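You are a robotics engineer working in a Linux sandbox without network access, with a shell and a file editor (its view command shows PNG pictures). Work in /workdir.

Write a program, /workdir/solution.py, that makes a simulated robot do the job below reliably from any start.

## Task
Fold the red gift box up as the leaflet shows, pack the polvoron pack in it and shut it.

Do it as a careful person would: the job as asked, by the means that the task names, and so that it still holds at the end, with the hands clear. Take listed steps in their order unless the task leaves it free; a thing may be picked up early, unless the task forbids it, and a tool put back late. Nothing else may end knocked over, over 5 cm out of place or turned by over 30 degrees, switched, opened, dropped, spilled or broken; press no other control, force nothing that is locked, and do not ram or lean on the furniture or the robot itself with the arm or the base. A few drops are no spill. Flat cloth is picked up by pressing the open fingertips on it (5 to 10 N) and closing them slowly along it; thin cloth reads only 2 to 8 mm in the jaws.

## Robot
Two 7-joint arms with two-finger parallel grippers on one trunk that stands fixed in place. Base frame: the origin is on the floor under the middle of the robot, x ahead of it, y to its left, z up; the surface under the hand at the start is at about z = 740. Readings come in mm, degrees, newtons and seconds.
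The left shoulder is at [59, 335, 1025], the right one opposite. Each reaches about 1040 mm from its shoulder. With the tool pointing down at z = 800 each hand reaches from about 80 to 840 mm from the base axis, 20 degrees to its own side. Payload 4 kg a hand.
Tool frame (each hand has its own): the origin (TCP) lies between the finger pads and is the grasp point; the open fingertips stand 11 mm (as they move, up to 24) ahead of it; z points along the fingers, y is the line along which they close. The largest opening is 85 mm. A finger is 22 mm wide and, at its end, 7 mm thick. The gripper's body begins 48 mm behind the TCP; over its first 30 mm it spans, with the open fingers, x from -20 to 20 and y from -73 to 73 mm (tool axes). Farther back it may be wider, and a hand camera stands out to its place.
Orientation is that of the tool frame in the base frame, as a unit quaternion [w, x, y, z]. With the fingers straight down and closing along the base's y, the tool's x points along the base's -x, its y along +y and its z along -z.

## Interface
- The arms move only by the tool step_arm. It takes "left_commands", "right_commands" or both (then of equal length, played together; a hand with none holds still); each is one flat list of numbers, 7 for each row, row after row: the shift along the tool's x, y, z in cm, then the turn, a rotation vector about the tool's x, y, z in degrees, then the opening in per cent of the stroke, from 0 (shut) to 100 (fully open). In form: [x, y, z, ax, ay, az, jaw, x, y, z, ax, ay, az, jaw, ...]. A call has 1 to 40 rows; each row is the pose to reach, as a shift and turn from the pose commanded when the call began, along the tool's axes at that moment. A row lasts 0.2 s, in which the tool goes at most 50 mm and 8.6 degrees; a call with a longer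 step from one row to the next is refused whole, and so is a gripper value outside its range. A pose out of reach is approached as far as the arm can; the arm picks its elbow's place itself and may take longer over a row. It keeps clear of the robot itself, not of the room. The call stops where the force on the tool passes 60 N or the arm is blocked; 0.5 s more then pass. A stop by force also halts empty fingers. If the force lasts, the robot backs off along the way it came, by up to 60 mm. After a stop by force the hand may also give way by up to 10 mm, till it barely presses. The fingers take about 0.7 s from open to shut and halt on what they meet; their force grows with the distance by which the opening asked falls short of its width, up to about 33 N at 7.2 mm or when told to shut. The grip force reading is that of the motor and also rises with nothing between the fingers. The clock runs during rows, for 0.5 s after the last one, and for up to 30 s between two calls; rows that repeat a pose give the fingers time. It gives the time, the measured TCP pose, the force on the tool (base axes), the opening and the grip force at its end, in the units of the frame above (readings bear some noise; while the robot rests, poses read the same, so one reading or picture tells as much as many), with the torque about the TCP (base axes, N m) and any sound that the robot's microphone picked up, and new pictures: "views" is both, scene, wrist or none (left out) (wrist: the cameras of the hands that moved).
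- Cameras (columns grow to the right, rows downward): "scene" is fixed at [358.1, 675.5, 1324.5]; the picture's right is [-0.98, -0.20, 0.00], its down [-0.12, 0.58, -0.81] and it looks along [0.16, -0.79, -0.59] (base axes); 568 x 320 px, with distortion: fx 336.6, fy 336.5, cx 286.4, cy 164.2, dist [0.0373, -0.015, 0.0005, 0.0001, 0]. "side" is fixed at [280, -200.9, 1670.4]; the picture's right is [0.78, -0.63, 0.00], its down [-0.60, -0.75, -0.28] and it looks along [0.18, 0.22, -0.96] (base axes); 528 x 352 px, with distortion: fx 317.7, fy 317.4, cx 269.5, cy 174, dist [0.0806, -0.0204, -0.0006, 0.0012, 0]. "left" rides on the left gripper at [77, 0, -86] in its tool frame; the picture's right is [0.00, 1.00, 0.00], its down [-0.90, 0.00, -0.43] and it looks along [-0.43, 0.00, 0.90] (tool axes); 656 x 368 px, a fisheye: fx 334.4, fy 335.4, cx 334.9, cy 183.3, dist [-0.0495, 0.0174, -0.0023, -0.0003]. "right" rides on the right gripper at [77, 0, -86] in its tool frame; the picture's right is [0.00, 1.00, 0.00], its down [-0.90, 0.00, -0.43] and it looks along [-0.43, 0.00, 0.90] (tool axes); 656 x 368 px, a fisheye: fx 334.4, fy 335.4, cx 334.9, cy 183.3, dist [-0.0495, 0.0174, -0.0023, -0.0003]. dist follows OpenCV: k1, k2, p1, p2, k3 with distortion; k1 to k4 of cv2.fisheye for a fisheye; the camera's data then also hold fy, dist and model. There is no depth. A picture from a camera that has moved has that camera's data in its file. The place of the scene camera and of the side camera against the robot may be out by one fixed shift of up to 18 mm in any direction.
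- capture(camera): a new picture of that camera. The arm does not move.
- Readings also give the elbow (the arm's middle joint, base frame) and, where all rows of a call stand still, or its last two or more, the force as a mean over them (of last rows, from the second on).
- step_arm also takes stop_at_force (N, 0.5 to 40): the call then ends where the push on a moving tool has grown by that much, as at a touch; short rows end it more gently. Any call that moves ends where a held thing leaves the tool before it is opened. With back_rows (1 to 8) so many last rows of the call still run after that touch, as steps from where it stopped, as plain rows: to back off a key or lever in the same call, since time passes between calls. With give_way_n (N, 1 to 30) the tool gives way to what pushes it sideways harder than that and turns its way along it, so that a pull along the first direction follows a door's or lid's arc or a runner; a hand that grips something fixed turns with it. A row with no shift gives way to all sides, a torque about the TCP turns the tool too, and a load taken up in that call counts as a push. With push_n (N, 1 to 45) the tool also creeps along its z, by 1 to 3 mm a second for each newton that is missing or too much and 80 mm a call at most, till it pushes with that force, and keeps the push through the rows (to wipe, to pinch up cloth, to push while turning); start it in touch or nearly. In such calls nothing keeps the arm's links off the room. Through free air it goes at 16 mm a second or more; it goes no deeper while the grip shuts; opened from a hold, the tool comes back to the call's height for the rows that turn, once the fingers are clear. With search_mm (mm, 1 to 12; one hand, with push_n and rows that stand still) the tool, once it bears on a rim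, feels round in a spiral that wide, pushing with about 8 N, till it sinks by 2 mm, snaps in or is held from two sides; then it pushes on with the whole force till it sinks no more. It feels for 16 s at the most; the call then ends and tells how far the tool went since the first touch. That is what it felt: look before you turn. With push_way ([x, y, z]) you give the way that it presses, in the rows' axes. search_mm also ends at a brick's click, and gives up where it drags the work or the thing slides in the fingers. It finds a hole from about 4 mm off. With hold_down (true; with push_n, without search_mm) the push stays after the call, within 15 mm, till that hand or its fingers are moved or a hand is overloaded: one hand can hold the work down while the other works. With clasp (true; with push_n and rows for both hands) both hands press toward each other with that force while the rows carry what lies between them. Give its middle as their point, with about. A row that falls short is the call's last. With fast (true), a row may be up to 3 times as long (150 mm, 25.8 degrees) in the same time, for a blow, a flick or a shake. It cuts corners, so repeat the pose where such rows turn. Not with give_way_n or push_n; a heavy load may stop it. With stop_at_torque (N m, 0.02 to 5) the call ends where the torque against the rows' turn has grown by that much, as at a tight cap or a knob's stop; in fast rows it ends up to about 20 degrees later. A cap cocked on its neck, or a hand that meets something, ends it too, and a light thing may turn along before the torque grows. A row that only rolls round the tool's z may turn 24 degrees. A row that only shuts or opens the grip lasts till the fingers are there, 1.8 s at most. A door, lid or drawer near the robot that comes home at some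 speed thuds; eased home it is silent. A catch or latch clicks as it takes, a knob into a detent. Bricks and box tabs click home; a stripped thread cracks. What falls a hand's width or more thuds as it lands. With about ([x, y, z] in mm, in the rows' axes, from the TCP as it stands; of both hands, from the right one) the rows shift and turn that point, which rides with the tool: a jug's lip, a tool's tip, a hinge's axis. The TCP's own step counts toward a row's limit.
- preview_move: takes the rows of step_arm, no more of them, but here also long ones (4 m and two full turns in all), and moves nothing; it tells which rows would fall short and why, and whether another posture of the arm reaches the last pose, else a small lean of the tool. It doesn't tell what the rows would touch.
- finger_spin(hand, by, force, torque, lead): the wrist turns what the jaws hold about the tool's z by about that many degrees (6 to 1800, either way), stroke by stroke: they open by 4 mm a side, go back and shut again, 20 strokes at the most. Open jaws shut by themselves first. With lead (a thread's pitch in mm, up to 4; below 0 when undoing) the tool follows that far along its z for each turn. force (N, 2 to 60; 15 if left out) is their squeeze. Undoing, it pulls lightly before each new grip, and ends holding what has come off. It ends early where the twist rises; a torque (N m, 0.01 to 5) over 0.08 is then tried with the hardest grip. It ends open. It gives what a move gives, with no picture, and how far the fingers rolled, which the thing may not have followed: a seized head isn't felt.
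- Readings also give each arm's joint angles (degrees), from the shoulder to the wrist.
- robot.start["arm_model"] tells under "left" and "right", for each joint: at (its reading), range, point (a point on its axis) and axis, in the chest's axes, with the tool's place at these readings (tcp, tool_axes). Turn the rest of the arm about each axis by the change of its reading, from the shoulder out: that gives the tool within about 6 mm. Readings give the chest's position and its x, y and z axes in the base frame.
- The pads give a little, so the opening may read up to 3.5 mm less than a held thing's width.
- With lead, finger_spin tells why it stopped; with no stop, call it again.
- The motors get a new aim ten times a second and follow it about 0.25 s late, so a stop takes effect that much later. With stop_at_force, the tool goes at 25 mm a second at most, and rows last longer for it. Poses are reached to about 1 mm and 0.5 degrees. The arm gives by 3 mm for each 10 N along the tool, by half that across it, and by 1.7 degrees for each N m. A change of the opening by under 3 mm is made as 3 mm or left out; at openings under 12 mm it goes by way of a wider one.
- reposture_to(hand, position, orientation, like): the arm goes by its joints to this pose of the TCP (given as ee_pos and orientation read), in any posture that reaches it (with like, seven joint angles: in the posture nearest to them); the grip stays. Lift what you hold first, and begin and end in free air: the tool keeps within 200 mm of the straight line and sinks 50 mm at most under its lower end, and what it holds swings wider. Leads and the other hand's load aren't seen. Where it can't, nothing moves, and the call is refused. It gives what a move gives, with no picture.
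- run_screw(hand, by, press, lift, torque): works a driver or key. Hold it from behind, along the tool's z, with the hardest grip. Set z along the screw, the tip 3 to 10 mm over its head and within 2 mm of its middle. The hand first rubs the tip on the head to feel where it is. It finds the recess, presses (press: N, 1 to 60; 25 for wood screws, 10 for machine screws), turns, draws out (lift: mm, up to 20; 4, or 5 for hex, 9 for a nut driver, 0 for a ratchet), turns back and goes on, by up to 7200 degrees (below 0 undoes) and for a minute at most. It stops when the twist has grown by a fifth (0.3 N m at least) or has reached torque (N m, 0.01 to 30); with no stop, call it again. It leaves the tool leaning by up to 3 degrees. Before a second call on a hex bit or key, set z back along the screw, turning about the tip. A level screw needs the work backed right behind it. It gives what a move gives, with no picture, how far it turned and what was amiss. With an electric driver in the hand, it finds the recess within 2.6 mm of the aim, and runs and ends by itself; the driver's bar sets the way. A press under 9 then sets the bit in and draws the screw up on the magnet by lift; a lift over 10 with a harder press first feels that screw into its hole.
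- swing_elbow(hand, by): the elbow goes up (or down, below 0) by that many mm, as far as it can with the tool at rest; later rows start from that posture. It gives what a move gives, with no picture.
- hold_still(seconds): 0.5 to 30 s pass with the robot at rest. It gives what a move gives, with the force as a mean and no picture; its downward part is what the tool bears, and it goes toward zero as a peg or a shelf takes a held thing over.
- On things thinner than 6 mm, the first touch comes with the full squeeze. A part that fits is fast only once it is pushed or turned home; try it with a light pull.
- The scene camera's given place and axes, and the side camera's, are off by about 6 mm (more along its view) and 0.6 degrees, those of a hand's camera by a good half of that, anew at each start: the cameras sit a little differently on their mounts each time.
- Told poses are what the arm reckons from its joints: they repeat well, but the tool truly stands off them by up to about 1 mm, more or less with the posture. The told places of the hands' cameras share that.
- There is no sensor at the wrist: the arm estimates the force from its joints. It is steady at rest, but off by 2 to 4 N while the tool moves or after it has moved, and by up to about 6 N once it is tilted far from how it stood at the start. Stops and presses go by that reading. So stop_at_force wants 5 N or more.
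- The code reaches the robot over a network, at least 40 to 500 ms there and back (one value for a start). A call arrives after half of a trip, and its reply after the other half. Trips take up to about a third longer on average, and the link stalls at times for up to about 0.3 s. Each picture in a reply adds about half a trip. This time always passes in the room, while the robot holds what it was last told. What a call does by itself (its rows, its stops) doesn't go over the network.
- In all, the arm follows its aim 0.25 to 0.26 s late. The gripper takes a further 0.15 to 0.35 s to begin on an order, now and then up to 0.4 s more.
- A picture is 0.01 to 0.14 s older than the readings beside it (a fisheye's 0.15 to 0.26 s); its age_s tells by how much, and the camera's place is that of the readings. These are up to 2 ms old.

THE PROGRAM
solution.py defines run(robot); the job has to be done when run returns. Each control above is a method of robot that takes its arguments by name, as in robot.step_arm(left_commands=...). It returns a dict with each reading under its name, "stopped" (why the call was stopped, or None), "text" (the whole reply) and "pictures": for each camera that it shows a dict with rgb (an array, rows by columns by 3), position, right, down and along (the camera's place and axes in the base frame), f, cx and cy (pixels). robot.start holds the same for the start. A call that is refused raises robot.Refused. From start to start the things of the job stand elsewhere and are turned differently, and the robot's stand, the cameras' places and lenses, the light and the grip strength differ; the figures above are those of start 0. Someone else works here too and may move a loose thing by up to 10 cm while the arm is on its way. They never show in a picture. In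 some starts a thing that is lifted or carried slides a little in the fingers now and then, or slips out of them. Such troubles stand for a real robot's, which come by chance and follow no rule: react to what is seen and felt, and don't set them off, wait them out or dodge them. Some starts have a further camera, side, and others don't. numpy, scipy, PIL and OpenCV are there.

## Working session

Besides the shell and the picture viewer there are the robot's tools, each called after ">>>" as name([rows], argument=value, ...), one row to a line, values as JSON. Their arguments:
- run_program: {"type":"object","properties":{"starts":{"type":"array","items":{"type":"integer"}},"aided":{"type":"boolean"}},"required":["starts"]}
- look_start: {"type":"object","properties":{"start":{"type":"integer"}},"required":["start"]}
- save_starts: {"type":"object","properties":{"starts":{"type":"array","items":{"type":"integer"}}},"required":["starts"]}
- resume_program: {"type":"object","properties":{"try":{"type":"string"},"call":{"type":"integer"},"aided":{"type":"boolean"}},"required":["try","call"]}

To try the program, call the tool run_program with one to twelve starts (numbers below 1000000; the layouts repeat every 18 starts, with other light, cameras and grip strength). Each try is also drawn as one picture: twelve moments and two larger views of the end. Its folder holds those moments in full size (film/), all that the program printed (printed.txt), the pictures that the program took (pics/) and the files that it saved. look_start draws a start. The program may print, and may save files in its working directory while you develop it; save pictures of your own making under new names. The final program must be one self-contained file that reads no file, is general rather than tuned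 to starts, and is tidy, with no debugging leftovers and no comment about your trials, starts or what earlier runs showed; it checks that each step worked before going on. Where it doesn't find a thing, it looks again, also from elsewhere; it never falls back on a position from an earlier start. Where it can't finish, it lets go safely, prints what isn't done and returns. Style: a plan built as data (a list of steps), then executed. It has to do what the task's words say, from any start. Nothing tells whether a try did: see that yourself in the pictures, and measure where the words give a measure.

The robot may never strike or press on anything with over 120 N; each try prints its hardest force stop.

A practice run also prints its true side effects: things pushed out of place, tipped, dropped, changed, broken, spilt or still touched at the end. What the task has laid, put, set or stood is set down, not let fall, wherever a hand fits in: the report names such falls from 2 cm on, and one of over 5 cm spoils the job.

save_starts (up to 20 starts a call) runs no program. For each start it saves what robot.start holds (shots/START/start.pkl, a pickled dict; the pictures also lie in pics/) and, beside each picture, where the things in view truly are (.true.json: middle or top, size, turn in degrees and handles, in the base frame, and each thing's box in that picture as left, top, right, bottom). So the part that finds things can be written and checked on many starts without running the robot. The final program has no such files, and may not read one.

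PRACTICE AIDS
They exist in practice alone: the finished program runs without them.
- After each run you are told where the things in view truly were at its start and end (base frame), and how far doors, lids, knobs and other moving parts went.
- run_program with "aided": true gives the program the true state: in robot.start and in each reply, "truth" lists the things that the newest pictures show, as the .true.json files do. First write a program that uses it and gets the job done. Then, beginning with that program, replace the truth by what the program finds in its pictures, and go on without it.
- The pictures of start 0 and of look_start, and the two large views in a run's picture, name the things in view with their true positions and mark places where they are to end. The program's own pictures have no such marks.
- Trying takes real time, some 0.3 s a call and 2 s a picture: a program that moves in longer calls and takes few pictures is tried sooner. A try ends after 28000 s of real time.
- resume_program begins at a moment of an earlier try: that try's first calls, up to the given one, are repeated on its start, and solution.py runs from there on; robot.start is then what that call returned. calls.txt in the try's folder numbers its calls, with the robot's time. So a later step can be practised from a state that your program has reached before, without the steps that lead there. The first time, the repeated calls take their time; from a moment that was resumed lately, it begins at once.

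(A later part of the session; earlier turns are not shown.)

>>> run_program(starts=[3,14,4,6,7,8], aided=true)

```text
start 3: the program ran to its end; ended at 768 s after 385 calls; force stops 0; side effects: none; picture: runs/048_start3/film.png
truly, at the start (base frame, mm): red gift box middle [441.0, 284.0, 741.0], turned -96.0 degrees; polvoron pack middle [433.0, -95.0, 753.0], turned -91.0 degrees; red gift box inside top [445.0, 284.0, 742.0], turned -96.0 degrees; red gift box right inner wall middle [423.0, 113.0, 741.0], turned to -0.0 degrees (shut 90.0, open 0.0); red gift box right wall top middle [426.0, 140.0, 741.0], turned to -0.0 degrees (shut 90.0, open 0.0); red gift box right outer wall middle [429.0, 168.0, 741.0], turned to -0.0 degrees (shut 90.0, open 0.0); red gift box right front ear middle [355.0, 183.0, 741.0], turned to -0.0 degrees (shut 90.0, open 0.0); red gift box left inner wall middle [459.0, 456.0, 741.0], turned to -0.0 degrees (shut 90.0, open 0.0); red gift box left wall top middle [457.0, 429.0, 741.0], turned to -0.0 degrees (shut 90.0, open 0.0); red gift box right back ear middle [505.0, 167.0, 741.0], turned to 0.0 degrees (shut 90.0, open 0.0); red gift box left outer wall middle [454.0, 401.0, 741.0], turned to -0.0 degrees (shut 90.0, open 0.0); red gift box left front ear middle [378.0, 402.0, 741.0], turned to -0.0 degrees (shut 90.0, open 0.0); red gift box left back ear middle [528.0, 386.0, 741.0], turned to 0.0 degrees (shut 90.0, open 0.0); red gift box right lid wing middle [584.0, 167.0, 741.0], turned to 0.0 degrees (shut 90.0, open 0.0); red gift box front wall middle [365.0, 293.0, 741.0], turned to 0.0 degrees (shut 90.0, open 0.0); red gift box left lid wing middle [606.0, 369.0, 741.0], turned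 to 0.0 degrees (shut 90.0, open 0.0)
truly, at the end (base frame, mm): red gift box middle [410.0, 134.0, 741.0], turned -85.0 degrees; polvoron pack middle [402.0, 128.0, 755.0], turned -89.0 degrees; red gift box inside top [414.0, 134.0, 742.0], turned -85.0 degrees; red gift box right wall top middle [418.0, 46.0, 793.0], turned to 93.9 degrees (shut 90.0, open 0.0); red gift box left wall top middle [402.0, 222.0, 793.0], turned to 92.1 degrees (shut 90.0, open 0.0); red gift box right lid wing middle [417.0, 52.0, 773.0], turned to 89.9 degrees (shut 90.0, open 0.0); red gift box right back ear middle [447.0, 48.0, 765.0], turned to 89.5 degrees (shut 90.0, open 0.0); red gift box right outer wall middle [419.0, 43.0, 767.0], turned to 89.5 degrees (shut 90.0, open 0.0); red gift box right inner wall middle [418.0, 48.0, 767.0], turned to 85.3 degrees (shut 90.0, open 0.0); red gift box lid middle [410.0, 134.0, 792.0], turned to 89.6 degrees (shut 90.0, open 0.0); red gift box right front ear middle [389.0, 43.0, 766.0], turned to 89.4 degrees (shut 90.0, open 0.0); red gift box left back ear middle [431.0, 225.0, 765.0], turned to 89.5 degrees (shut 90.0, open 0.0); red gift box left lid wing middle [402.0, 216.0, 773.0], turned to 89.9 degrees (shut 90.0, open 0.0); red gift box left outer wall middle [402.0, 225.0, 767.0], turned to 89.5 degrees (shut 90.0, open 0.0); red gift box left inner wall middle [403.0, 220.0, 767.0], turned to 87.1 degrees (shut 90.0, open 0.0); red gift box back wall middle [461.0, 139.0, 767.0], turned to 91.1 degrees (shut 90.0, open 0.0)
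truly, parts that move: red gift box right inner wall turns from 90 (shut) to 0 (open) degrees: -0 at the start, -0.1 to 108.1 on the way, 85.3 at the end; red gift box right wall top turns from 90 (shut) to 0 (open) degrees: -0 at the start, -0 to 102.5 on the way, 93.9 at the end; red gift box right outer wall turns from 90 (shut) to 0 (open) degrees: -0 at the start, -0.1 to 90.4 on the way, 89.5 at the end; red gift box right front ear turns from 90 (shut) to 0 (open) degrees: -0 at the start, -72.8 to 166.6 on the way, 89.4 at the end; red gift box left inner wall turns from 90 (shut) to 0 (open) degrees: -0 at the start, -0.1 to 106.6 on the way, 87.1 at the end; red gift box left wall top turns from 90 (shut) to 0 (open) degrees: -0 at the start, -0 to 103.1 on the way, 92.1 at the end; red gift box right back ear turns from 90 (shut) to 0 (open) degrees: 0 at the start, -81.9 to 167.9 on the way, 89.5 at the end; red gift box left outer wall turns from 90 (shut) to 0 (open) degrees: -0 at the start, -0 to 90.5 on the way, 89.5 at the end
DONE 767.9

start 14: the program ran to its end; ended at 662 s after 343 calls; force stops 3, the hardest at 78 N; side effects: none; picture: runs/048_start14/film.png
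truly, at the start (base frame, mm): red gift box middle [349.0, 288.0, 741.0], turned -88.0 degrees; polvoron pack middle [380.0, -75.0, 753.0], turned -90.0 degrees; red gift box inside top [353.0, 288.0, 742.0], turned -88.0 degrees; red gift box right inner wall middle [356.0, 115.0, 741.0], turned to -0.0 degrees (shut 90.0, open 0.0); red gift box right wall top middle [355.0, 143.0, 741.0], turned to -0.0 degrees (shut 90.0, open 0.0); red gift box left inner wall middle [342.0, 461.0, 741.0], turned to -0.0 degrees (shut 90.0, open 0.0); red gift box left lid wing middle [499.0, 396.0, 741.0], turned to 0.0 degrees (shut 90.0, open 0.0); red gift box left back ear middle [420.0, 401.0, 741.0], turned to 0.0 degrees (shut 90.0, open 0.0); red gift box right outer wall middle [354.0, 171.0, 741.0], turned to -0.0 degrees (shut 90.0, open 0.0); red gift box left wall top middle [343.0, 433.0, 741.0], turned to -0.0 degrees (shut 90.0, open 0.0); red gift box right back ear middle [429.0, 181.0, 741.0], turned to 0.0 degrees (shut 90.0, open 0.0); red gift box right front ear middle [278.0, 175.0, 741.0], turned to -0.0 degrees (shut 90.0, open 0.0); red gift box left outer wall middle [344.0, 405.0, 741.0], turned to -0.0 degrees (shut 90.0, open 0.0); red gift box right lid wing middle [508.0, 193.0, 741.0], turned to 0.0 degrees (shut 90.0, open 0.0); red gift box left front ear middle [269.0, 395.0, 741.0], turned to -0.0 degrees (shut 90.0, open 0.0); red gift box lid middle [502.0, 294.0, 741.0], turned to -0.0 degrees (shut 90.0, open 0.0)
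truly, at the end (base frame, mm): red gift box middle [412.0, 138.0, 741.0], turned -84.0 degrees; polvoron pack middle [409.0, 132.0, 755.0], turned -89.0 degrees; red gift box inside top [416.0, 139.0, 742.0], turned -84.0 degrees; red gift box left lid wing middle [478.0, 248.0, 838.0], turned to 0.2 degrees (shut 90.0, open 0.0); red gift box tuck flap middle [523.0, 150.0, 900.0], turned to 3.2 degrees (shut 90.0, open 0.0); red gift box right lid wing middle [500.0, 46.0, 837.0], turned to 0.0 degrees (shut 90.0, open 0.0); red gift box left wall top middle [402.0, 227.0, 793.0], turned to 94.9 degrees (shut 90.0, open 0.0); red gift box right wall top middle [422.0, 50.0, 793.0], turned to 92.9 degrees (shut 90.0, open 0.0); red gift box lid middle [488.0, 147.0, 836.0], turned to -28.8 degrees (shut 90.0, open 0.0); red gift box left outer wall middle [402.0, 229.0, 767.0], turned to 89.5 degrees (shut 90.0, open 0.0); red gift box left inner wall middle [403.0, 224.0, 767.0], turned to 84.3 degrees (shut 90.0, open 0.0); red gift box left back ear middle [432.0, 230.0, 766.0], turned to 89.4 degrees (shut 90.0, open 0.0); red gift box left front ear middle [373.0, 223.0, 766.0], turned to 89.4 degrees (shut 90.0, open 0.0); red gift box right outer wall middle [422.0, 48.0, 767.0], turned to 89.5 degrees (shut 90.0, open 0.0); red gift box right inner wall middle [421.0, 53.0, 767.0], turned to 86.3 degrees (shut 90.0, open 0.0); red gift box right front ear middle [392.0, 47.0, 766.0], turned to 89.4 degrees (shut 90.0, open 0.0)
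truly, parts that move: red gift box right inner wall turns from 90 (shut) to 0 (open) degrees: -0 at the start, -0.1 to 108.4 on the way, 86.3 at the end; red gift box right wall top turns from 90 (shut) to 0 (open) degrees: -0 at the start, -0 to 100.1 on the way, 92.9 at the end; red gift box left inner wall turns from 90 (shut) to 0 (open) degrees: -0 at the start, -0.1 to 107.1 on the way, 84.3 at the end; red gift box left lid wing turns from 90 (shut) to 0 (open) degrees: 0 at the start, 0 to 0.3 on the way, 0.2 at the end; red gift box left back ear turns from 90 (shut) to 0 (open) degrees: 0 at the start, -81.9 to 169 on the way, 89.4 at the end; red gift box right outer wall turns from 90 (shut) to 0 (open) degrees: -0 at the start, -0.1 to 90.3 on the way, 89.5 at the end; red gift box left wall top turns from 90 (shut) to 0 (open) degrees: -0 at the start, -0 to 101.9 on the way, 94.9 at the end; red gift box right back ear turns from 90 (shut) to 0 (open) degrees: 0 at the start, -81.9 to 167.8 on the way, 89.4 at the end
  ! 316 t619 approach:621 R[-48.1 -41.5 152.6] F[2 0 1] w26.4 g0 j[ 35  45 -42  77  32  60  16] stopped in row 11 (left hand): the force on the tool passed its limit at 76 N (the reading stops so far: 1, the hardest at 76 N
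Trouble while trying to fold the right wing in: stopped in row 11 (left hand): the force on the tool passed its limit at 76 N (the readings are from after the stop) (hand on the other arm); the commanded pose is now the measured o
  retry 1 n 323 fold the right wing in
  ! 326 t637 approach:621 R[-47.7 -39.  153. ] F[ 4 -1 -1] w26.4 g0 j[ 35  46 -43  75  32  62  16] stopped in row 11 (left hand): the force on the tool passed its limit at 73 N (the reading stops so far: 2, the hardest at 76 N
Trouble while trying to fold the right wing in: stopped in row 11 (left hand): the force on the tool passed its limit at 73 N (the readings are from after the stop) (hand on the other arm); the commanded pose is now the measured o
  retry 2 n 333 fold the right wing in
  ! 336 t654 approach:621 R[-50.5 -41.  150.8] F[1 0 1] w26.4 g0 j[ 35  46 -43  75  31  61  17] stopped in row 12 (left hand): the force on the tool passed its limit at 78 N (the reading stops so far: 3, the hardest at 78 N
Trouble while trying to fold the right wing in: stopped in row 12 (left hand): the force on the tool passed its limit at 78 N (the readings are from after the stop) (hand on the other arm); the commanded pose is now the measured o
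NOT DONE fold the right wing in

start 4: the program ran to its end; ended at 801 s after 384 calls; force stops 1, the hardest at 60 N; side effects: none; picture: runs/048_start4/film.png
truly, at the start (base frame, mm): red gift box middle [383.0, 96.0, 741.0], turned -90.0 degrees; polvoron pack middle [426.0, -288.0, 753.0], turned -91.0 degrees; red gift box inside top [387.0, 96.0, 742.0], turned -90.0 degrees; red gift box left lid wing middle [537.0, 198.0, 741.0], turned to 0.0 degrees (shut 90.0, open 0.0); red gift box left back ear middle [458.0, 207.0, 741.0], turned to 0.0 degrees (shut 90.0, open 0.0); red gift box lid middle [536.0, 96.0, 741.0], turned to -0.0 degrees (shut 90.0, open 0.0); red gift box back wall middle [460.0, 96.0, 741.0], turned to -0.0 degrees (shut 90.0, open 0.0); red gift box tuck flap middle [608.0, 96.0, 741.0], turned to -0.0 degrees (shut 90.0, open 0.0); red gift box left outer wall middle [383.0, 213.0, 741.0], turned to -0.0 degrees (shut 90.0, open 0.0); red gift box left wall top middle [383.0, 242.0, 741.0], turned to -0.0 degrees (shut 90.0, open 0.0); red gift box left inner wall middle [383.0, 269.0, 741.0], turned to -0.0 degrees (shut 90.0, open 0.0); red gift box right inner wall middle [382.0, -76.0, 741.0], turned to -0.0 degrees (shut 90.0, open 0.0); red gift box right lid wing middle [537.0, -6.0, 741.0], turned to 0.0 degrees (shut 90.0, open 0.0); red gift box right wall top middle [382.0, -49.0, 741.0], turned to -0.0 degrees (shut 90.0, open 0.0); red gift box right back ear middle [458.0, -14.0, 741.0], turned to 0.0 degrees (shut 90.0, open 0.0); red gift box left front ear middle [308.0, 207.0, 741.0], turned to -0.0 degrees (shut 90.0, open 0.0)
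truly, at the end (base frame, mm): red gift box middle [417.0, 132.0, 741.0], turned -87.0 degrees; polvoron pack middle [414.0, 128.0, 755.0], turned -89.0 degrees; red gift box inside top [421.0, 132.0, 742.0], turned -87.0 degrees; red gift box right wall top middle [422.0, 44.0, 793.0], turned to 91.7 degrees (shut 90.0, open 0.0); red gift box left wall top middle [412.0, 221.0, 793.0], turned to 94.1 degrees (shut 90.0, open 0.0); red gift box right lid wing middle [420.0, 50.0, 773.0], turned to 90.1 degrees (shut 90.0, open 0.0); red gift box right back ear middle [450.0, 45.0, 765.0], turned to 89.5 degrees (shut 90.0, open 0.0); red gift box right outer wall middle [422.0, 41.0, 767.0], turned to 89.5 degrees (shut 90.0, open 0.0); red gift box right inner wall middle [422.0, 46.0, 767.0], turned to 87.5 degrees (shut 90.0, open 0.0); red gift box lid middle [417.0, 132.0, 793.0], turned to 89.2 degrees (shut 90.0, open 0.0); red gift box right front ear middle [393.0, 42.0, 766.0], turned to 89.4 degrees (shut 90.0, open 0.0); red gift box left back ear middle [440.0, 222.0, 765.0], turned to 89.5 degrees (shut 90.0, open 0.0); red gift box left lid wing middle [411.0, 214.0, 773.0], turned to 90.1 degrees (shut 90.0, open 0.0); red gift box left outer wall middle [412.0, 223.0, 767.0], turned to 89.5 degrees (shut 90.0, open 0.0); red gift box left inner wall middle [412.0, 218.0, 767.0], turned to 85.1 degrees (shut 90.0, open 0.0); red gift box back wall middle [467.0, 135.0, 767.0], turned to 91.2 degrees (shut 90.0, open 0.0)
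truly, parts that move: red gift box left lid wing turns from 90 (shut) to 0 (open) degrees: 0 at the start, 0 to 172 on the way, 90.1 at the end; red gift box left back ear turns from 90 (shut) to 0 (open) degrees: 0 at the start, -81.9 to 166.9 on the way, 89.5 at the end; red gift box lid turns from 90 (shut) to 0 (open) degrees: -0 at the start, -53.2 to 89.2 on the way, 89.2 at the end; red gift box back wall turns from 90 (shut) to 0 (open) degrees: -0 at the start, -0 to 168.1 on the way, 91.2 at the end; red gift box tuck flap turns from 90 (shut) to 0 (open) degrees: -0 at the start, -19.1 to 110.1 on the way, 90.4 at the end; red gift box left outer wall turns from 90 (shut) to 0 (open) degrees: -0 at the start, -0 to 90.5 on the way, 89.5 at the end; red gift box left wall top turns from 90 (shut) to 0 (open) degrees: -0 at the start, -0 to 102.7 on the way, 94.1 at the end; red gift box left inner wall turns from 90 (shut) to 0 (open) degrees: -0 at the start, -0.1 to 108.1 on the way, 85.1 at the end
  ! 246 t521 lock_end:1094 R[86.7  0.1 14.3] F[ 0  0 -2] w6.3 g22 j[ 33  48 -23  93  24  44 114] stopped in row 4 (left hand): the force on the tool passed its limit at 60 N (the readings stops so far: 1, the hardest at 60 N
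Trouble while trying to raise and lock the right end: stopped in row 4 (left hand): the force on the tool passed its limit at 60 N (the readings are from after the stop); the commanded pose is now the measured one
  retry 1 n 255 raise and lock the right end
DONE 800.0

start 6: the program ran to its end; ended at 890 s after 418 calls; force stops 2, the hardest at 76 N; side effects: none; picture: runs/048_start6/film.png
truly, at the start (base frame, mm): red gift box middle [402.0, 169.0, 741.0], turned -124.0 degrees; polvoron pack middle [421.0, -148.0, 753.0], turned -90.0 degrees; red gift box inside top [406.0, 167.0, 742.0], turned -124.0 degrees; red gift box right lid wing middle [474.0, -2.0, 741.0], turned to 0.0 degrees (shut 90.0, open 0.0); red gift box right back ear middle [404.0, 35.0, 741.0], turned to 0.0 degrees (shut 90.0, open 0.0); red gift box lid middle [529.0, 84.0, 741.0], turned to -0.0 degrees (shut 90.0, open 0.0); red gift box tuck flap middle [590.0, 43.0, 741.0], turned to -0.0 degrees (shut 90.0, open 0.0); red gift box right wall top middle [322.0, 48.0, 741.0], turned to -0.0 degrees (shut 90.0, open 0.0); red gift box right inner wall middle [306.0, 25.0, 741.0], turned to -0.0 degrees (shut 90.0, open 0.0); red gift box right outer wall middle [337.0, 72.0, 741.0], turned to -0.0 degrees (shut 90.0, open 0.0); red gift box back wall middle [466.0, 126.0, 741.0], turned to -0.0 degrees (shut 90.0, open 0.0); red gift box left inner wall middle [498.0, 313.0, 741.0], turned to -0.0 degrees (shut 90.0, open 0.0); red gift box left wall top middle [483.0, 290.0, 741.0], turned to -0.0 degrees (shut 90.0, open 0.0); red gift box left outer wall middle [467.0, 266.0, 741.0], turned to -0.0 degrees (shut 90.0, open 0.0); red gift box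 left front ear middle [401.0, 302.0, 741.0], turned to -0.0 degrees (shut 90.0, open 0.0); red gift box left back ear middle [526.0, 219.0, 741.0], turned to 0.0 degrees (shut 90.0, open 0.0)
truly, at the end (base frame, mm): red gift box middle [407.0, 133.0, 741.0], turned -90.0 degrees; polvoron pack middle [395.0, 125.0, 755.0], turned -92.0 degrees; red gift box inside top [411.0, 133.0, 742.0], turned -90.0 degrees; red gift box right wall top middle [407.0, 44.0, 793.0], turned to 92.1 degrees (shut 90.0, open 0.0); red gift box left wall top middle [407.0, 222.0, 793.0], turned to 92.5 degrees (shut 90.0, open 0.0); red gift box right lid wing middle [406.0, 51.0, 773.0], turned to 90.4 degrees (shut 90.0, open 0.0); red gift box right back ear middle [436.0, 45.0, 765.0], turned to 89.5 degrees (shut 90.0, open 0.0); red gift box right outer wall middle [407.0, 42.0, 767.0], turned to 89.5 degrees (shut 90.0, open 0.0); red gift box right inner wall middle [407.0, 47.0, 767.0], turned to 87.1 degrees (shut 90.0, open 0.0); red gift box lid middle [407.0, 133.0, 792.0], turned to 89.4 degrees (shut 90.0, open 0.0); red gift box left lid wing middle [405.0, 216.0, 773.0], turned to 90.5 degrees (shut 90.0, open 0.0); red gift box right front ear middle [378.0, 45.0, 766.0], turned to 89.4 degrees (shut 90.0, open 0.0); red gift box left back ear middle [435.0, 222.0, 765.0], turned to 89.5 degrees (shut 90.0, open 0.0); red gift box left outer wall middle [407.0, 224.0, 767.0], turned to 89.5 degrees (shut 90.0, open 0.0); red gift box left inner wall middle [407.0, 219.0, 767.0], turned to 86.7 degrees (shut 90.0, open 0.0); red gift box back wall middle [457.0, 133.0, 767.0], turned to 91.2 degrees (shut 90.0, open 0.0)
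truly, parts that move: red gift box right lid wing turns from 90 (shut) to 0 (open) degrees: 0 at the start, 0 to 172 on the way, 90.4 at the end; red gift box right back ear turns from 90 (shut) to 0 (open) degrees: 0 at the start, -81.9 to 167.1 on the way, 89.5 at the end; red gift box lid turns from 90 (shut) to 0 (open) degrees: -0 at the start, -52.5 to 89.4 on the way, 89.4 at the end; red gift box tuck flap turns from 90 (shut) to 0 (open) degrees: -0 at the start, -4.3 to 108.7 on the way, 90.1 at the end; red gift box right wall top turns from 90 (shut) to 0 (open) degrees: -0 at the start, -0 to 100.3 on the way, 92.1 at the end; red gift box right inner wall turns from 90 (shut) to 0 (open) degrees: -0 at the start, -0.1 to 108.4 on the way, 87.1 at the end; red gift box right outer wall turns from 90 (shut) to 0 (open) degrees: -0 at the start, -0 to 90.3 on the way, 89.5 at the end; red gift box back wall turns from 90 (shut) to 0 (open) degrees: -0 at the start, -0.1 to 169.9 on the way, 91.2 at the end
  ! 318 t679 approach:621 R[-48.5 -40.3 154.3] F[ 1 -2  2] w26.4 g0 j[ 35  43 -42  80  31  59  15] stopped in row 11 (left hand): the force on the tool passed its limit at 76 N (the reading stops so far: 1, the hardest at 76 N
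Trouble while trying to fold the right wing in: stopped in row 11 (left hand): the force on the tool passed its limit at 76 N (the readings are from after the stop) (hand on the other arm); the commanded pose is now the measured o
  retry 1 n 325 fold the right wing in
  ! 328 t698 approach:621 R[-47.2 -39.4 152.9] F[-1  1  2] w25.6 g0 j[ 35  43 -42  79  32  60  15] stopped in row 11 (left hand): the force on the tool passed its limit at 69 N (the reading stops so far: 2, the hardest at 76 N
Trouble while trying to fold the right wing in: stopped in row 11 (left hand): the force on the tool passed its limit at 69 N (the readings are from after the stop) (hand on the other arm); the commanded pose is now the measured o
  look n335 ok=False sh0.90/0.91 box 410,123,-85 err [ 1.3 -2.4  0.5] li=-30(-29) RW=-1(0)
  retry 2 n 340 fold the right wing in
DONE 889.3

start 7: the program ran to its end; ended at 795 s after 382 calls; force stops 0; side effects: none; picture: runs/048_start7/film.png
truly, at the start (base frame, mm): red gift box middle [441.0, 203.0, 741.0], turned -8.0 degrees; polvoron pack middle [436.0, -136.0, 753.0], turned -90.0 degrees; red gift box inside top [442.0, 207.0, 742.0], turned -8.0 degrees; red gift box lid middle [463.0, 354.0, 741.0], turned to -0.0 degrees (shut 90.0, open 0.0); red gift box tuck flap middle [474.0, 426.0, 741.0], turned to -0.0 degrees (shut 90.0, open 0.0); red gift box right lid wing middle [564.0, 341.0, 741.0], turned to 0.0 degrees (shut 90.0, open 0.0); red gift box back wall middle [452.0, 279.0, 741.0], turned to -0.0 degrees (shut 90.0, open 0.0); red gift box right back ear middle [561.0, 261.0, 741.0], turned to 0.0 degrees (shut 90.0, open 0.0); red gift box left lid wing middle [363.0, 371.0, 741.0], turned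 to 0.0 degrees (shut 90.0, open 0.0); red gift box left back ear middle [343.0, 294.0, 741.0], turned to 0.0 degrees (shut 90.0, open 0.0); red gift box right outer wall middle [557.0, 186.0, 741.0], turned to -0.0 degrees (shut 90.0, open 0.0); red gift box right wall top middle [585.0, 182.0, 741.0], turned to -0.0 degrees (shut 90.0, open 0.0); red gift box right inner wall middle [612.0, 178.0, 741.0], turned to -0.0 degrees (shut 90.0, open 0.0); red gift box right front ear middle [539.0, 112.0, 741.0], turned to -0.0 degrees (shut 90.0, open 0.0); red gift box left outer wall middle [325.0, 220.0, 741.0], turned to -0.0 degrees (shut 90.0, open 0.0); red gift box left wall top middle [297.0, 225.0, 741.0], turned to -0.0 degrees (shut 90.0, open 0.0)
truly, at the end (base frame, mm): red gift box middle [412.0, 142.0, 741.0], turned -86.0 degrees; polvoron pack middle [403.0, 136.0, 755.0], turned -89.0 degrees; red gift box inside top [416.0, 142.0, 742.0], turned -86.0 degrees; red gift box right wall top middle [419.0, 53.0, 793.0], turned to 93.4 degrees (shut 90.0, open 0.0); red gift box left wall top middle [405.0, 230.0, 793.0], turned to 92.3 degrees (shut 90.0, open 0.0); red gift box right lid wing middle [417.0, 59.0, 774.0], turned to 89.9 degrees (shut 90.0, open 0.0); red gift box right back ear middle [447.0, 56.0, 765.0], turned to 89.5 degrees (shut 90.0, open 0.0); red gift box right outer wall middle [419.0, 51.0, 767.0], turned to 89.5 degrees (shut 90.0, open 0.0); red gift box right inner wall middle [418.0, 56.0, 767.0], turned to 85.8 degrees (shut 90.0, open 0.0); red gift box lid middle [412.0, 142.0, 793.0], turned to 88.9 degrees (shut 90.0, open 0.0); red gift box right front ear middle [389.0, 51.0, 766.0], turned to 89.4 degrees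 (shut 90.0, open 0.0); red gift box left back ear middle [433.0, 232.0, 765.0], turned to 89.5 degrees (shut 90.0, open 0.0); red gift box left lid wing middle [404.0, 224.0, 774.0], turned to 90.2 degrees (shut 90.0, open 0.0); red gift box left outer wall middle [405.0, 232.0, 767.0], turned to 89.5 degrees (shut 90.0, open 0.0); red gift box left inner wall middle [405.0, 227.0, 767.0], turned to 86.9 degrees (shut 90.0, open 0.0); red gift box back wall middle [462.0, 146.0, 767.0], turned to 91.2 degrees (shut 90.0, open 0.0)
truly, parts that move: red gift box lid turns from 90 (shut) to 0 (open) degrees: -0 at the start, -53.1 to 88.9 on the way, 88.9 at the end; red gift box tuck flap turns from 90 (shut) to 0 (open) degrees: -0 at the start, -3.5 to 109.7 on the way, 90.6 at the end; red gift box right lid wing turns from 90 (shut) to 0 (open) degrees: 0 at the start, 0 to 172 on the way, 89.9 at the end; red gift box back wall turns from 90 (shut) to 0 (open) degrees: -0 at the start, -0 to 170.1 on the way, 91.2 at the end; red gift box right back ear turns from 90 (shut) to 0 (open) degrees: 0 at the start, -81.9 to 168.4 on the way, 89.5 at the end; red gift box left lid wing turns from 90 (shut) to 0 (open) degrees: 0 at the start, 0 to 172 on the way, 90.2 at the end; red gift box left back ear turns from 90 (shut) to 0 (open) degrees: 0 at the start, -81.9 to 167.3 on the way, 89.5 at the end; red gift box right outer wall turns from 90 (shut) to 0 (open) degrees: -0 at the start, -0.2 to 90.4 on the way, 89.5 at the end
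  retry 1 n 108 lift the front wall's edge
DONE 795.0

start 8: the program ran to its end; ended at 890 s after 388 calls; force stops 1, the hardest at 80 N; side effects: none; picture: runs/048_start8/film.png
truly, at the start (base frame, mm): red gift box middle [420.0, 191.0, 741.0], turned -79.0 degrees; polvoron pack middle [434.0, -225.0, 753.0], turned -90.0 degrees; red gift box inside top [424.0, 192.0, 742.0], turned -79.0 degrees; red gift box left lid wing middle [553.0, 320.0, 741.0], turned to 0.0 degrees (shut 90.0, open 0.0); red gift box left back ear middle [474.0, 314.0, 741.0], turned to 0.0 degrees (shut 90.0, open 0.0); red gift box left inner wall middle [388.0, 361.0, 741.0], turned to -0.0 degrees (shut 90.0, open 0.0); red gift box left wall top middle [394.0, 334.0, 741.0], turned to -0.0 degrees (shut 90.0, open 0.0); red gift box right inner wall middle [452.0, 22.0, 741.0], turned to -0.0 degrees (shut 90.0, open 0.0); red gift box left outer wall middle [399.0, 306.0, 741.0], turned to -0.0 degrees (shut 90.0, open 0.0); red gift box right wall top middle [447.0, 49.0, 741.0], turned to -0.0 degrees (shut 90.0, open 0.0); red gift box lid middle [571.0, 220.0, 741.0], turned to -0.0 degrees (shut 90.0, open 0.0); red gift box tuck flap middle [642.0, 233.0, 741.0], turned to -0.0 degrees (shut 90.0, open 0.0); red gift box right outer wall middle [442.0, 77.0, 741.0], turned to -0.0 degrees (shut 90.0, open 0.0); red gift box back wall middle [496.0, 206.0, 741.0], turned to -0.0 degrees (shut 90.0, open 0.0); red gift box right front ear middle [367.0, 69.0, 741.0], turned to -0.0 degrees (shut 90.0, open 0.0); red gift box right back ear middle [515.0, 97.0, 741.0], turned to 0.0 degrees (shut 90.0, open 0.0)
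truly, at the end (base frame, mm): red gift box middle [410.0, 130.0, 741.0], turned -86.0 degrees; polvoron pack middle [407.0, 124.0, 755.0], turned -90.0 degrees; red gift box inside top [414.0, 130.0, 742.0], turned -86.0 degrees; red gift box right wall top middle [417.0, 41.0, 793.0], turned to 89.6 degrees (shut 90.0, open 0.0); red gift box left wall top middle [403.0, 218.0, 793.0], turned to 94.8 degrees (shut 90.0, open 0.0); red gift box right lid wing middle [414.0, 48.0, 775.0], turned to 90.7 degrees (shut 90.0, open 0.0); red gift box right back ear middle [445.0, 44.0, 765.0], turned to 89.5 degrees (shut 90.0, open 0.0); red gift box right outer wall middle [417.0, 39.0, 767.0], turned to 89.5 degrees (shut 90.0, open 0.0); red gift box right inner wall middle [417.0, 44.0, 768.0], turned to 89.6 degrees (shut 90.0, open 0.0); red gift box lid middle [410.0, 130.0, 795.0], turned to 86.8 degrees (shut 90.0, open 0.0); red gift box left lid wing middle [402.0, 212.0, 775.0], turned to 91.4 degrees (shut 90.0, open 0.0); red gift box left back ear middle [432.0, 220.0, 765.0], turned to 89.5 degrees (shut 90.0, open 0.0); red gift box left outer wall middle [403.0, 221.0, 767.0], turned to 89.5 degrees (shut 90.0, open 0.0); red gift box right front ear middle [388.0, 39.0, 766.0], turned to 89.4 degrees (shut 90.0, open 0.0); red gift box left inner wall middle [403.0, 216.0, 767.0], turned to 84.4 degrees (shut 90.0, open 0.0); red gift box left front ear middle [374.0, 216.0, 766.0], turned to 89.4 degrees (shut 90.0, open 0.0)
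truly, parts that move: red gift box left lid wing turns from 90 (shut) to 0 (open) degrees: 0 at the start, 0 to 172 on the way, 91.4 at the end; red gift box left back ear turns from 90 (shut) to 0 (open) degrees: 0 at the start, -81.9 to 167.7 on the way, 89.5 at the end; red gift box left inner wall turns from 90 (shut) to 0 (open) degrees: -0 at the start, -0.1 to 108.4 on the way, 84.4 at the end; red gift box left wall top turns from 90 (shut) to 0 (open) degrees: -0 at the start, -0 to 103.2 on the way, 94.8 at the end; red gift box right inner wall turns from 90 (shut) to 0 (open) degrees: -0 at the start, -0.1 to 108.8 on the way, 89.6 at the end; red gift box left outer wall turns from 90 (shut) to 0 (open) degrees: -0 at the start, -0 to 90.5 on the way, 89.5 at the end; red gift box right wall top turns from 90 (shut) to 0 (open) degrees: -0 at the start, -0 to 91 on the way, 89.6 at the end; red gift box lid turns from 90 (shut) to 0 (open) degrees: -0 at the start, -52.9 to 86.8 on the way, 86.8 at the end
  ! 354 t814 approach:621 R[-49.2 -40.5 152.2] F[ 2 -6  0] w25.9 g0 j[ 35  44 -42  78  31  60  16] stopped in row 12 (left hand): the force on the tool passed its limit at 80 N (the reading stops so far: 1, the hardest at 80 N
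Trouble while trying to shut the lid: stopped in row 12 (left hand): the force on the tool passed its limit at 80 N (the readings are from after the stop) (hand on the other arm); the commanded pose is now the measured one
  retry 1 n 362 shut the lid
DONE 889.2
```

```bash
cd /workdir; grep -E "^31[0-6] " runs/048_start14/moves.txt | cut -c1-200; echo; grep -E "^(35[0-4]|36[2-9]|37.|38.) " runs/048_start8/moves.txt | cut -c1-170; tail -2 runs/048_start8/dev.txt; echo; grep -E "^24[1-6] " runs/048_start4/moves.txt | cut -c1-120; grep -A3 "^#6" runs/048_start7/dev.txt
```

```text
310 t612 roll:602 R[150.6 -11.8 260.1] F[1 3 0] w0.0 g27 j[  2  51 -91  82  51  96  94]  
311 t612 views_from:634 L[-150.1   -7.6  259.7] F[ 1  1 -1] w0.0 g29 j[-52  34 -93 103  34  81 133] R[150.5 -12.1 259.8] F[1 3 0] w0.0 g26 j[  2  51 -91  81  51  96  94]  
314 t615 roll:602 R[152.8 -31.7 260.2] F[ 1  0 -1] w0.0 g27 j[ 28  24 -22  82   9  76  45]  
315 t617 square_elbow:610 R[152.8 -31.8 259.8] F[ 1  0 -1] w0.0 g26 j[ 13  30 -49  82  22  79  34]  
316 t619 approach:621 R[-48.1 -41.5 152.6] F[2 0 1] w26.4 g0 j[ 35  45 -42  77  32  60  16] stopped in row 11 (left hand): the force on the tool passed its limit at 76 N (the readings are from after t

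352 t808 roll:602 R[147.4 -24.4 260.6] F[ 0  0 -2] w0.0 g20 j[ 33  23 -14  83   5  75  48]  
353 t811 square_elbow:610 R[148.1 -23.8 259.6] F[-1 -2 -2] w0.0 g20 j[ 12  29 -49  82  22  78  34]  
354 t814 approach:621 R[-49.2 -40.5 152.2] F[ 2 -6  0] w25.9 g0 j[ 35  44 -42  78  31  60  16] stopped in row 12 (left hand): the force on the tool passed its limit at 80
363 t832 roll:602 L[-175.    68.9  256.2] F[1 1 0] w0.0 g0 j[-10  16 -15  93   2  72  82]  stops so far: 1, the hardest at 80 N
364 t835 square_elbow:610 L[-175.1   72.   259.3] F[ 3  0 -1] w0.0 g0 j[-30  21 -45  92  15  74  68]  stops so far: 1, the hardest at 80 N
365 t837 roll:602 R[123.3  52.9 265.7] F[ 0 -1 -1] w0.0 g18 j[ 14  45 -61  62  38  93  30]  stops so far: 1, the hardest at 80 N
366 t839 approach:621 R[ -0.8  34.3 234.7] F[ 0  0 -1] w54.7 g0 j[ 17  49 -64  66  37  75  22]  stops so far: 1, the hardest at 80 N
367 t841 take_lid:1120 R[-18.6  67.1 135.8] F[ 2 -2 -1] w54.7 g0 j[ 20  64 -61  54  37  78  29]  stops so far: 1, the hardest at 80 N
368 t844 take_lid:1121 R[-18.3  67.5 135.8] F[ 0 -2 -1] w2.0 g19 j[ 20  64 -62  54  36  79  29]  stops so far: 1, the hardest at 80 N
369 t847 shut_lid:1166 R[-17.9 -12.3 106.7] F[-1 -3  2] w2.0 g19 j[ 60  44 -24 117 109  57 -68]  stops so far: 1, the hardest at 80 N
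370 t850 shut_lid:1167 L[-0.4 40.7 68.5] F[0 2 0] w67.7 g0 j[  3  72 -36  54  10 103  55]  stops so far: 1, the hardest at 80 N
371 t852 shut_lid:1168 L[-0.5 29.7 68.8] F[-2  5 -3] w68.4 g2 j[  2  70 -36  57  10 100  54]  stops so far: 1, the hardest at 80 N
372 t855 shut_lid:1169 R[-18.3 -13.  112.9] F[  2 -12   6] w85.1 g0 j[ 57  43 -24 115 107  53 -64]  stops so far: 1, the hardest at 80 N
373 t856 shut_lid:1170 R[-19.8 -53.3 182.3] F[-1 -2 -1] w85.1 g0 j[ 44  32 -39 108  76  47 -32]  stops so far: 1, the hardest at 80 N
374 t862 shut_lid:1172 R[ -4.8 -89.  147.8] F[ 2 -1 -1] w0.0 g20 j[ -3  77 -90  92  44  59  95]  stops so far: 1, the hardest at 80 N
375 t867 shut_lid:1173 R[ -3.  -52.2  64.8] F[ 1 -5 -2] w0.0 g15 j[  0  66 -72 110  79  33  76]  stops so far: 1, the hardest at 80 N
376 t869 shut_lid:1175 L[-0.1 23.7 62.4] F[-1  4  1] w68.0 g0 j[  0  59 -38  76  14  81  50] R[ -2.9 -53.7  61.9] F[ 2 -3 -2] w0.0 g20 j[  3  61 -68 115  92  30  63]  sto
377 t871 shut_lid:1176 L[-0.4 22.1 60.2] F[1 4 3] w68.4 g0 j[  0  55 -38  82  16  73  48]  stops so far: 1, the hardest at 80 N
378 t872 shut_lid:1177 R[ -3.1 -77.5  66.7] F[ 1 -2 -3] w0.0 g20 j[  4  60 -68 118  97  30  55]  stops so far: 1, the hardest at 80 N
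379 t874 shut_lid:1178 L[-0.2 18.8 51.5] F[3 0 0] w68.0 g0 j[  2  47 -36  96  21  56  42]  stops so far: 1, the hardest at 80 N
380 t876 shut_lid:1180 R[ 15.1 -30.8  83.4] F[ 1 -2 -1] w0.0 g21 j[ -4  66 -76 108  73  38  85]  stops so far: 1, the hardest at 80 N
381 t878 shut_lid:1181 R[ 15.6 -30.7  58.7] F[ 1 -1  2] w0.0 g20 j[ -3  68 -73 109  77  34  82]  stops so far: 1, the hardest at 80 N
382 t881 shut_lid:1182 L[-50.2  51.5 158.3] F[-1  1  0] w67.7 g0 j[ -6  47 -39  76  14  87  54] R[ 43.4 -30.6 125. ] F[ 1 -2 -1] w0.0 g21 j[-10  64 -83 109  66  42  90]  
383 t882 rise:595 L[-50.5  51.4 227.9] F[ 0  2 -2] w67.7 g0 j[ -5  43 -40  70  12  96  54] R[ 40.6 -28.5 233.3] F[ 1 -1 -3] w0.0 g20 j[-11  58 -94 100  53  55  96]  stops
384 t885 views_from:631 L[-175.7   72.9  259.7] F[ 3  1 -1] w0.0 g20 j[-28  21 -44  92  15  74  68] R[123.4  53.9 266.1] F[ 0 -2 -1] w0.0 g20 j[ 11  52 -79  62  51 100 11
385 t888 roll:602 L[-175.5   73.   260. ] F[ 0  2 -1] w0.0 g20 j[-16  18 -25  92   8  73 -10] R[124.5  54.5 266.2] F[ 1 -1 -1] w0.0 g20 j[ 70  44  68  65 -39  95 -13]  st
386 t889 views_from:634 L[-175.6   73.   259.8] F[ 0  2 -1] w0.0 g20 j[-16  18 -25  92   8  73 -10] R[124.5  54.  266.1] F[ 0 -1  0] w0.0 g20 j[ 70  44  68  65 -39  95 -1
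  look n388 ok=True sh0.98/0.99 box 410,129,-85 err [-0.5 -0.9  0.6] li=89(87) tu=98
DONE 889.2

241 t511 lock_end:1085 R[134.9  -0.   60.7] F[-1  0  0] w43.9 g0 j[-23  60 -57 122  29   6 142]  
242 t514 lock_end:1086 R[76.8  0.3 39.9] F[1 0 3] w30.4 g0 j[ 34  46 -24  90  23  49 115]  
243 t516 lock_end:1090 L[-85.    0.4   4.1] F[-2  0  0] w24.1 g0 j[ -2  40 -28 121  39  29 123]  
244 t517 lock_end:1091 L[-84.7   0.1   1.1] F[-4 -4 17] w24.8 g2 j[ -1  40 -28 121  39  28 122]  
245 t519 lock_end:1093 R[79.9  0.1 10.5] F[ 0 -1  1] w25.1 g0 j[ 34  49 -23  91  24  45 114]  
246 t521 lock_end:1094 R[86.7  0.1 14.3] F[ 0  0 -2] w6.3 g22 j[ 33  48 -23  93  24  44 114] stopped in row 4 (left hand
#6 lift the front wall's edge n93 t175
  look n108 ok=True sh0.95/0.99 box 403,28,-1 err [0.4 1.5 0.5] fr=4(4)
  retry 1 n 108 lift the front wall's edge
  look n123 ok=True sh0.95/0.99 box 403,28,-1 err [0.4 2.  0.4] fr=23(24)
```

```bash
cd /workdir && for d in runs/048_start* runs/046_start0; do echo $d $(grep "pack \[" $d/dev.txt $d/printed.txt -h | sed 's/.*(//; s/, 75.*//' | tr -d ' ' | tr '\n' ' ') '|' $(grep -h "look n" $d/dev.txt $d/printed.txt | sed 's/.*box //; s/ err.*//' | tail -15 | tr '\n' ' '); done 2>/dev/null; grep -h "pack \[" runs/044_start1/printed.txt runs/036_start1/printed.txt
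```

```text
runs/048_start14 380.0,-75.0 380.0,-75.0 380.0,-75.0 452.0,-270.0 452.0,-270.0 452.0,-270.0 409.0,132.0 | 410,26,-2 410,26,-2 410,31,-2 413,24,-2 407,132,-90 406,137,-90 406,132,-89 406,131,-89 406,132,-90 406,134,-89 408,134,-89 413,138,-84 413,139,-84 413,138,-84 413,138,-84
runs/048_start3 433.0,-95.0 433.0,-95.0 433.0,-95.0 450.0,-270.0 450.0,-270.0 450.0,-270.0 405.0,129.0 | 406,26,-0 407,27,-0 407,31,-0 406,24,-1 406,131,-90 405,134,-90 405,129,-89 405,129,-89 405,129,-89 403,129,-90 406,129,-90 410,134,-85 411,134,-85 412,135,-85 411,134,-85
runs/048_start4 426.0,-288.0 426.0,-288.0 426.0,-288.0 450.0,-271.0 450.0,-271.0 450.0,-271.0 413.0,127.0 | 407,25,-1 407,29,-1 407,24,-1 405,129,-90 405,132,-90 406,127,-89 405,127,-89 406,127,-89 410,127,-88 409,127,-88 410,127,-88 416,131,-87 417,132,-87 418,131,-87 417,132,-87
runs/048_start6 421.0,-148.0 421.0,-148.0 421.0,-148.0 451.0,-271.0 451.0,-271.0 451.0,-271.0 406.0,118.0 | 405,130,-90 405,125,-89 405,124,-89 405,125,-89 404,124,-89 405,121,-89 410,123,-85 410,123,-85 410,123,-85 411,123,-85 406,130,-90 407,131,-90 408,131,-90 408,132,-90 410,123,-85
runs/048_start7 436.0,-136.0 436.0,-136.0 436.0,-136.0 449.0,-270.0 449.0,-270.0 449.0,-270.0 407.0,134.0 | 403,28,-1 403,28,-1 403,31,-1 401,26,-1 405,132,-90 404,136,-90 405,133,-90 405,133,-90 405,132,-90 404,134,-90 406,133,-90 410,139,-87 411,140,-87 411,141,-87 412,143,-86
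runs/048_start8 434.0,-225.0 434.0,-225.0 434.0,-225.0 450.0,-270.0 450.0,-270.0 450.0,-270.0 404.0,125.0 | 408,25,-0 408,29,-0 407,21,-1 405,129,-90 403,132,-90 404,127,-89 404,127,-89 403,127,-89 404,127,-89 405,125,-89 409,129,-86 410,129,-85 410,129,-85 411,129,-86 410,129,-85
runs/046_start0 485.0,-272.0 485.0,-272.0 485.0,-272.0 451.0,-300.0 451.0,-300.0 451.0,-300.0 410.0,121.0 | 403,23,-1 403,24,-1 403,28,-1 402,21,-2 404,129,-90 403,131,-91 405,125,-89 405,125,-89 405,125,-90 406,124,-89 408,123,-89 413,126,-87 413,125,-87 414,125,-86 412,125,-86
  pack [ 450.6 -300.8 -180. ] (450.0, -300.0, 753.0, 180.0, 0)
  pack [ 425.1 -256.2  179.5] (424.0, -254.0, 753.0, 180.0, 0)
  pack [ 424.5 -256.1  179.5] (424.0, -254.0, 753.0, 180.0, 0)
  pack [408.7 124.3 -90.8] (409.0, 126.0, 755.0, -90.0, 0)
  pack [ 469.6 -186.1  -90.8] (469.0, -187.0, 753.0, -91.0, 0)
  pack [ 469.4 -186.7  -91.3] (469.0, -187.0, 753.0, -91.0, 0)
  pack [ 469.8 -187.3  -90.8] (469.0, -187.0, 753.0, -91.0, 0)
  pack [ 450.  -300.9 -180. ] (450.0, -300.0, 753.0, 180.0, 0)
```

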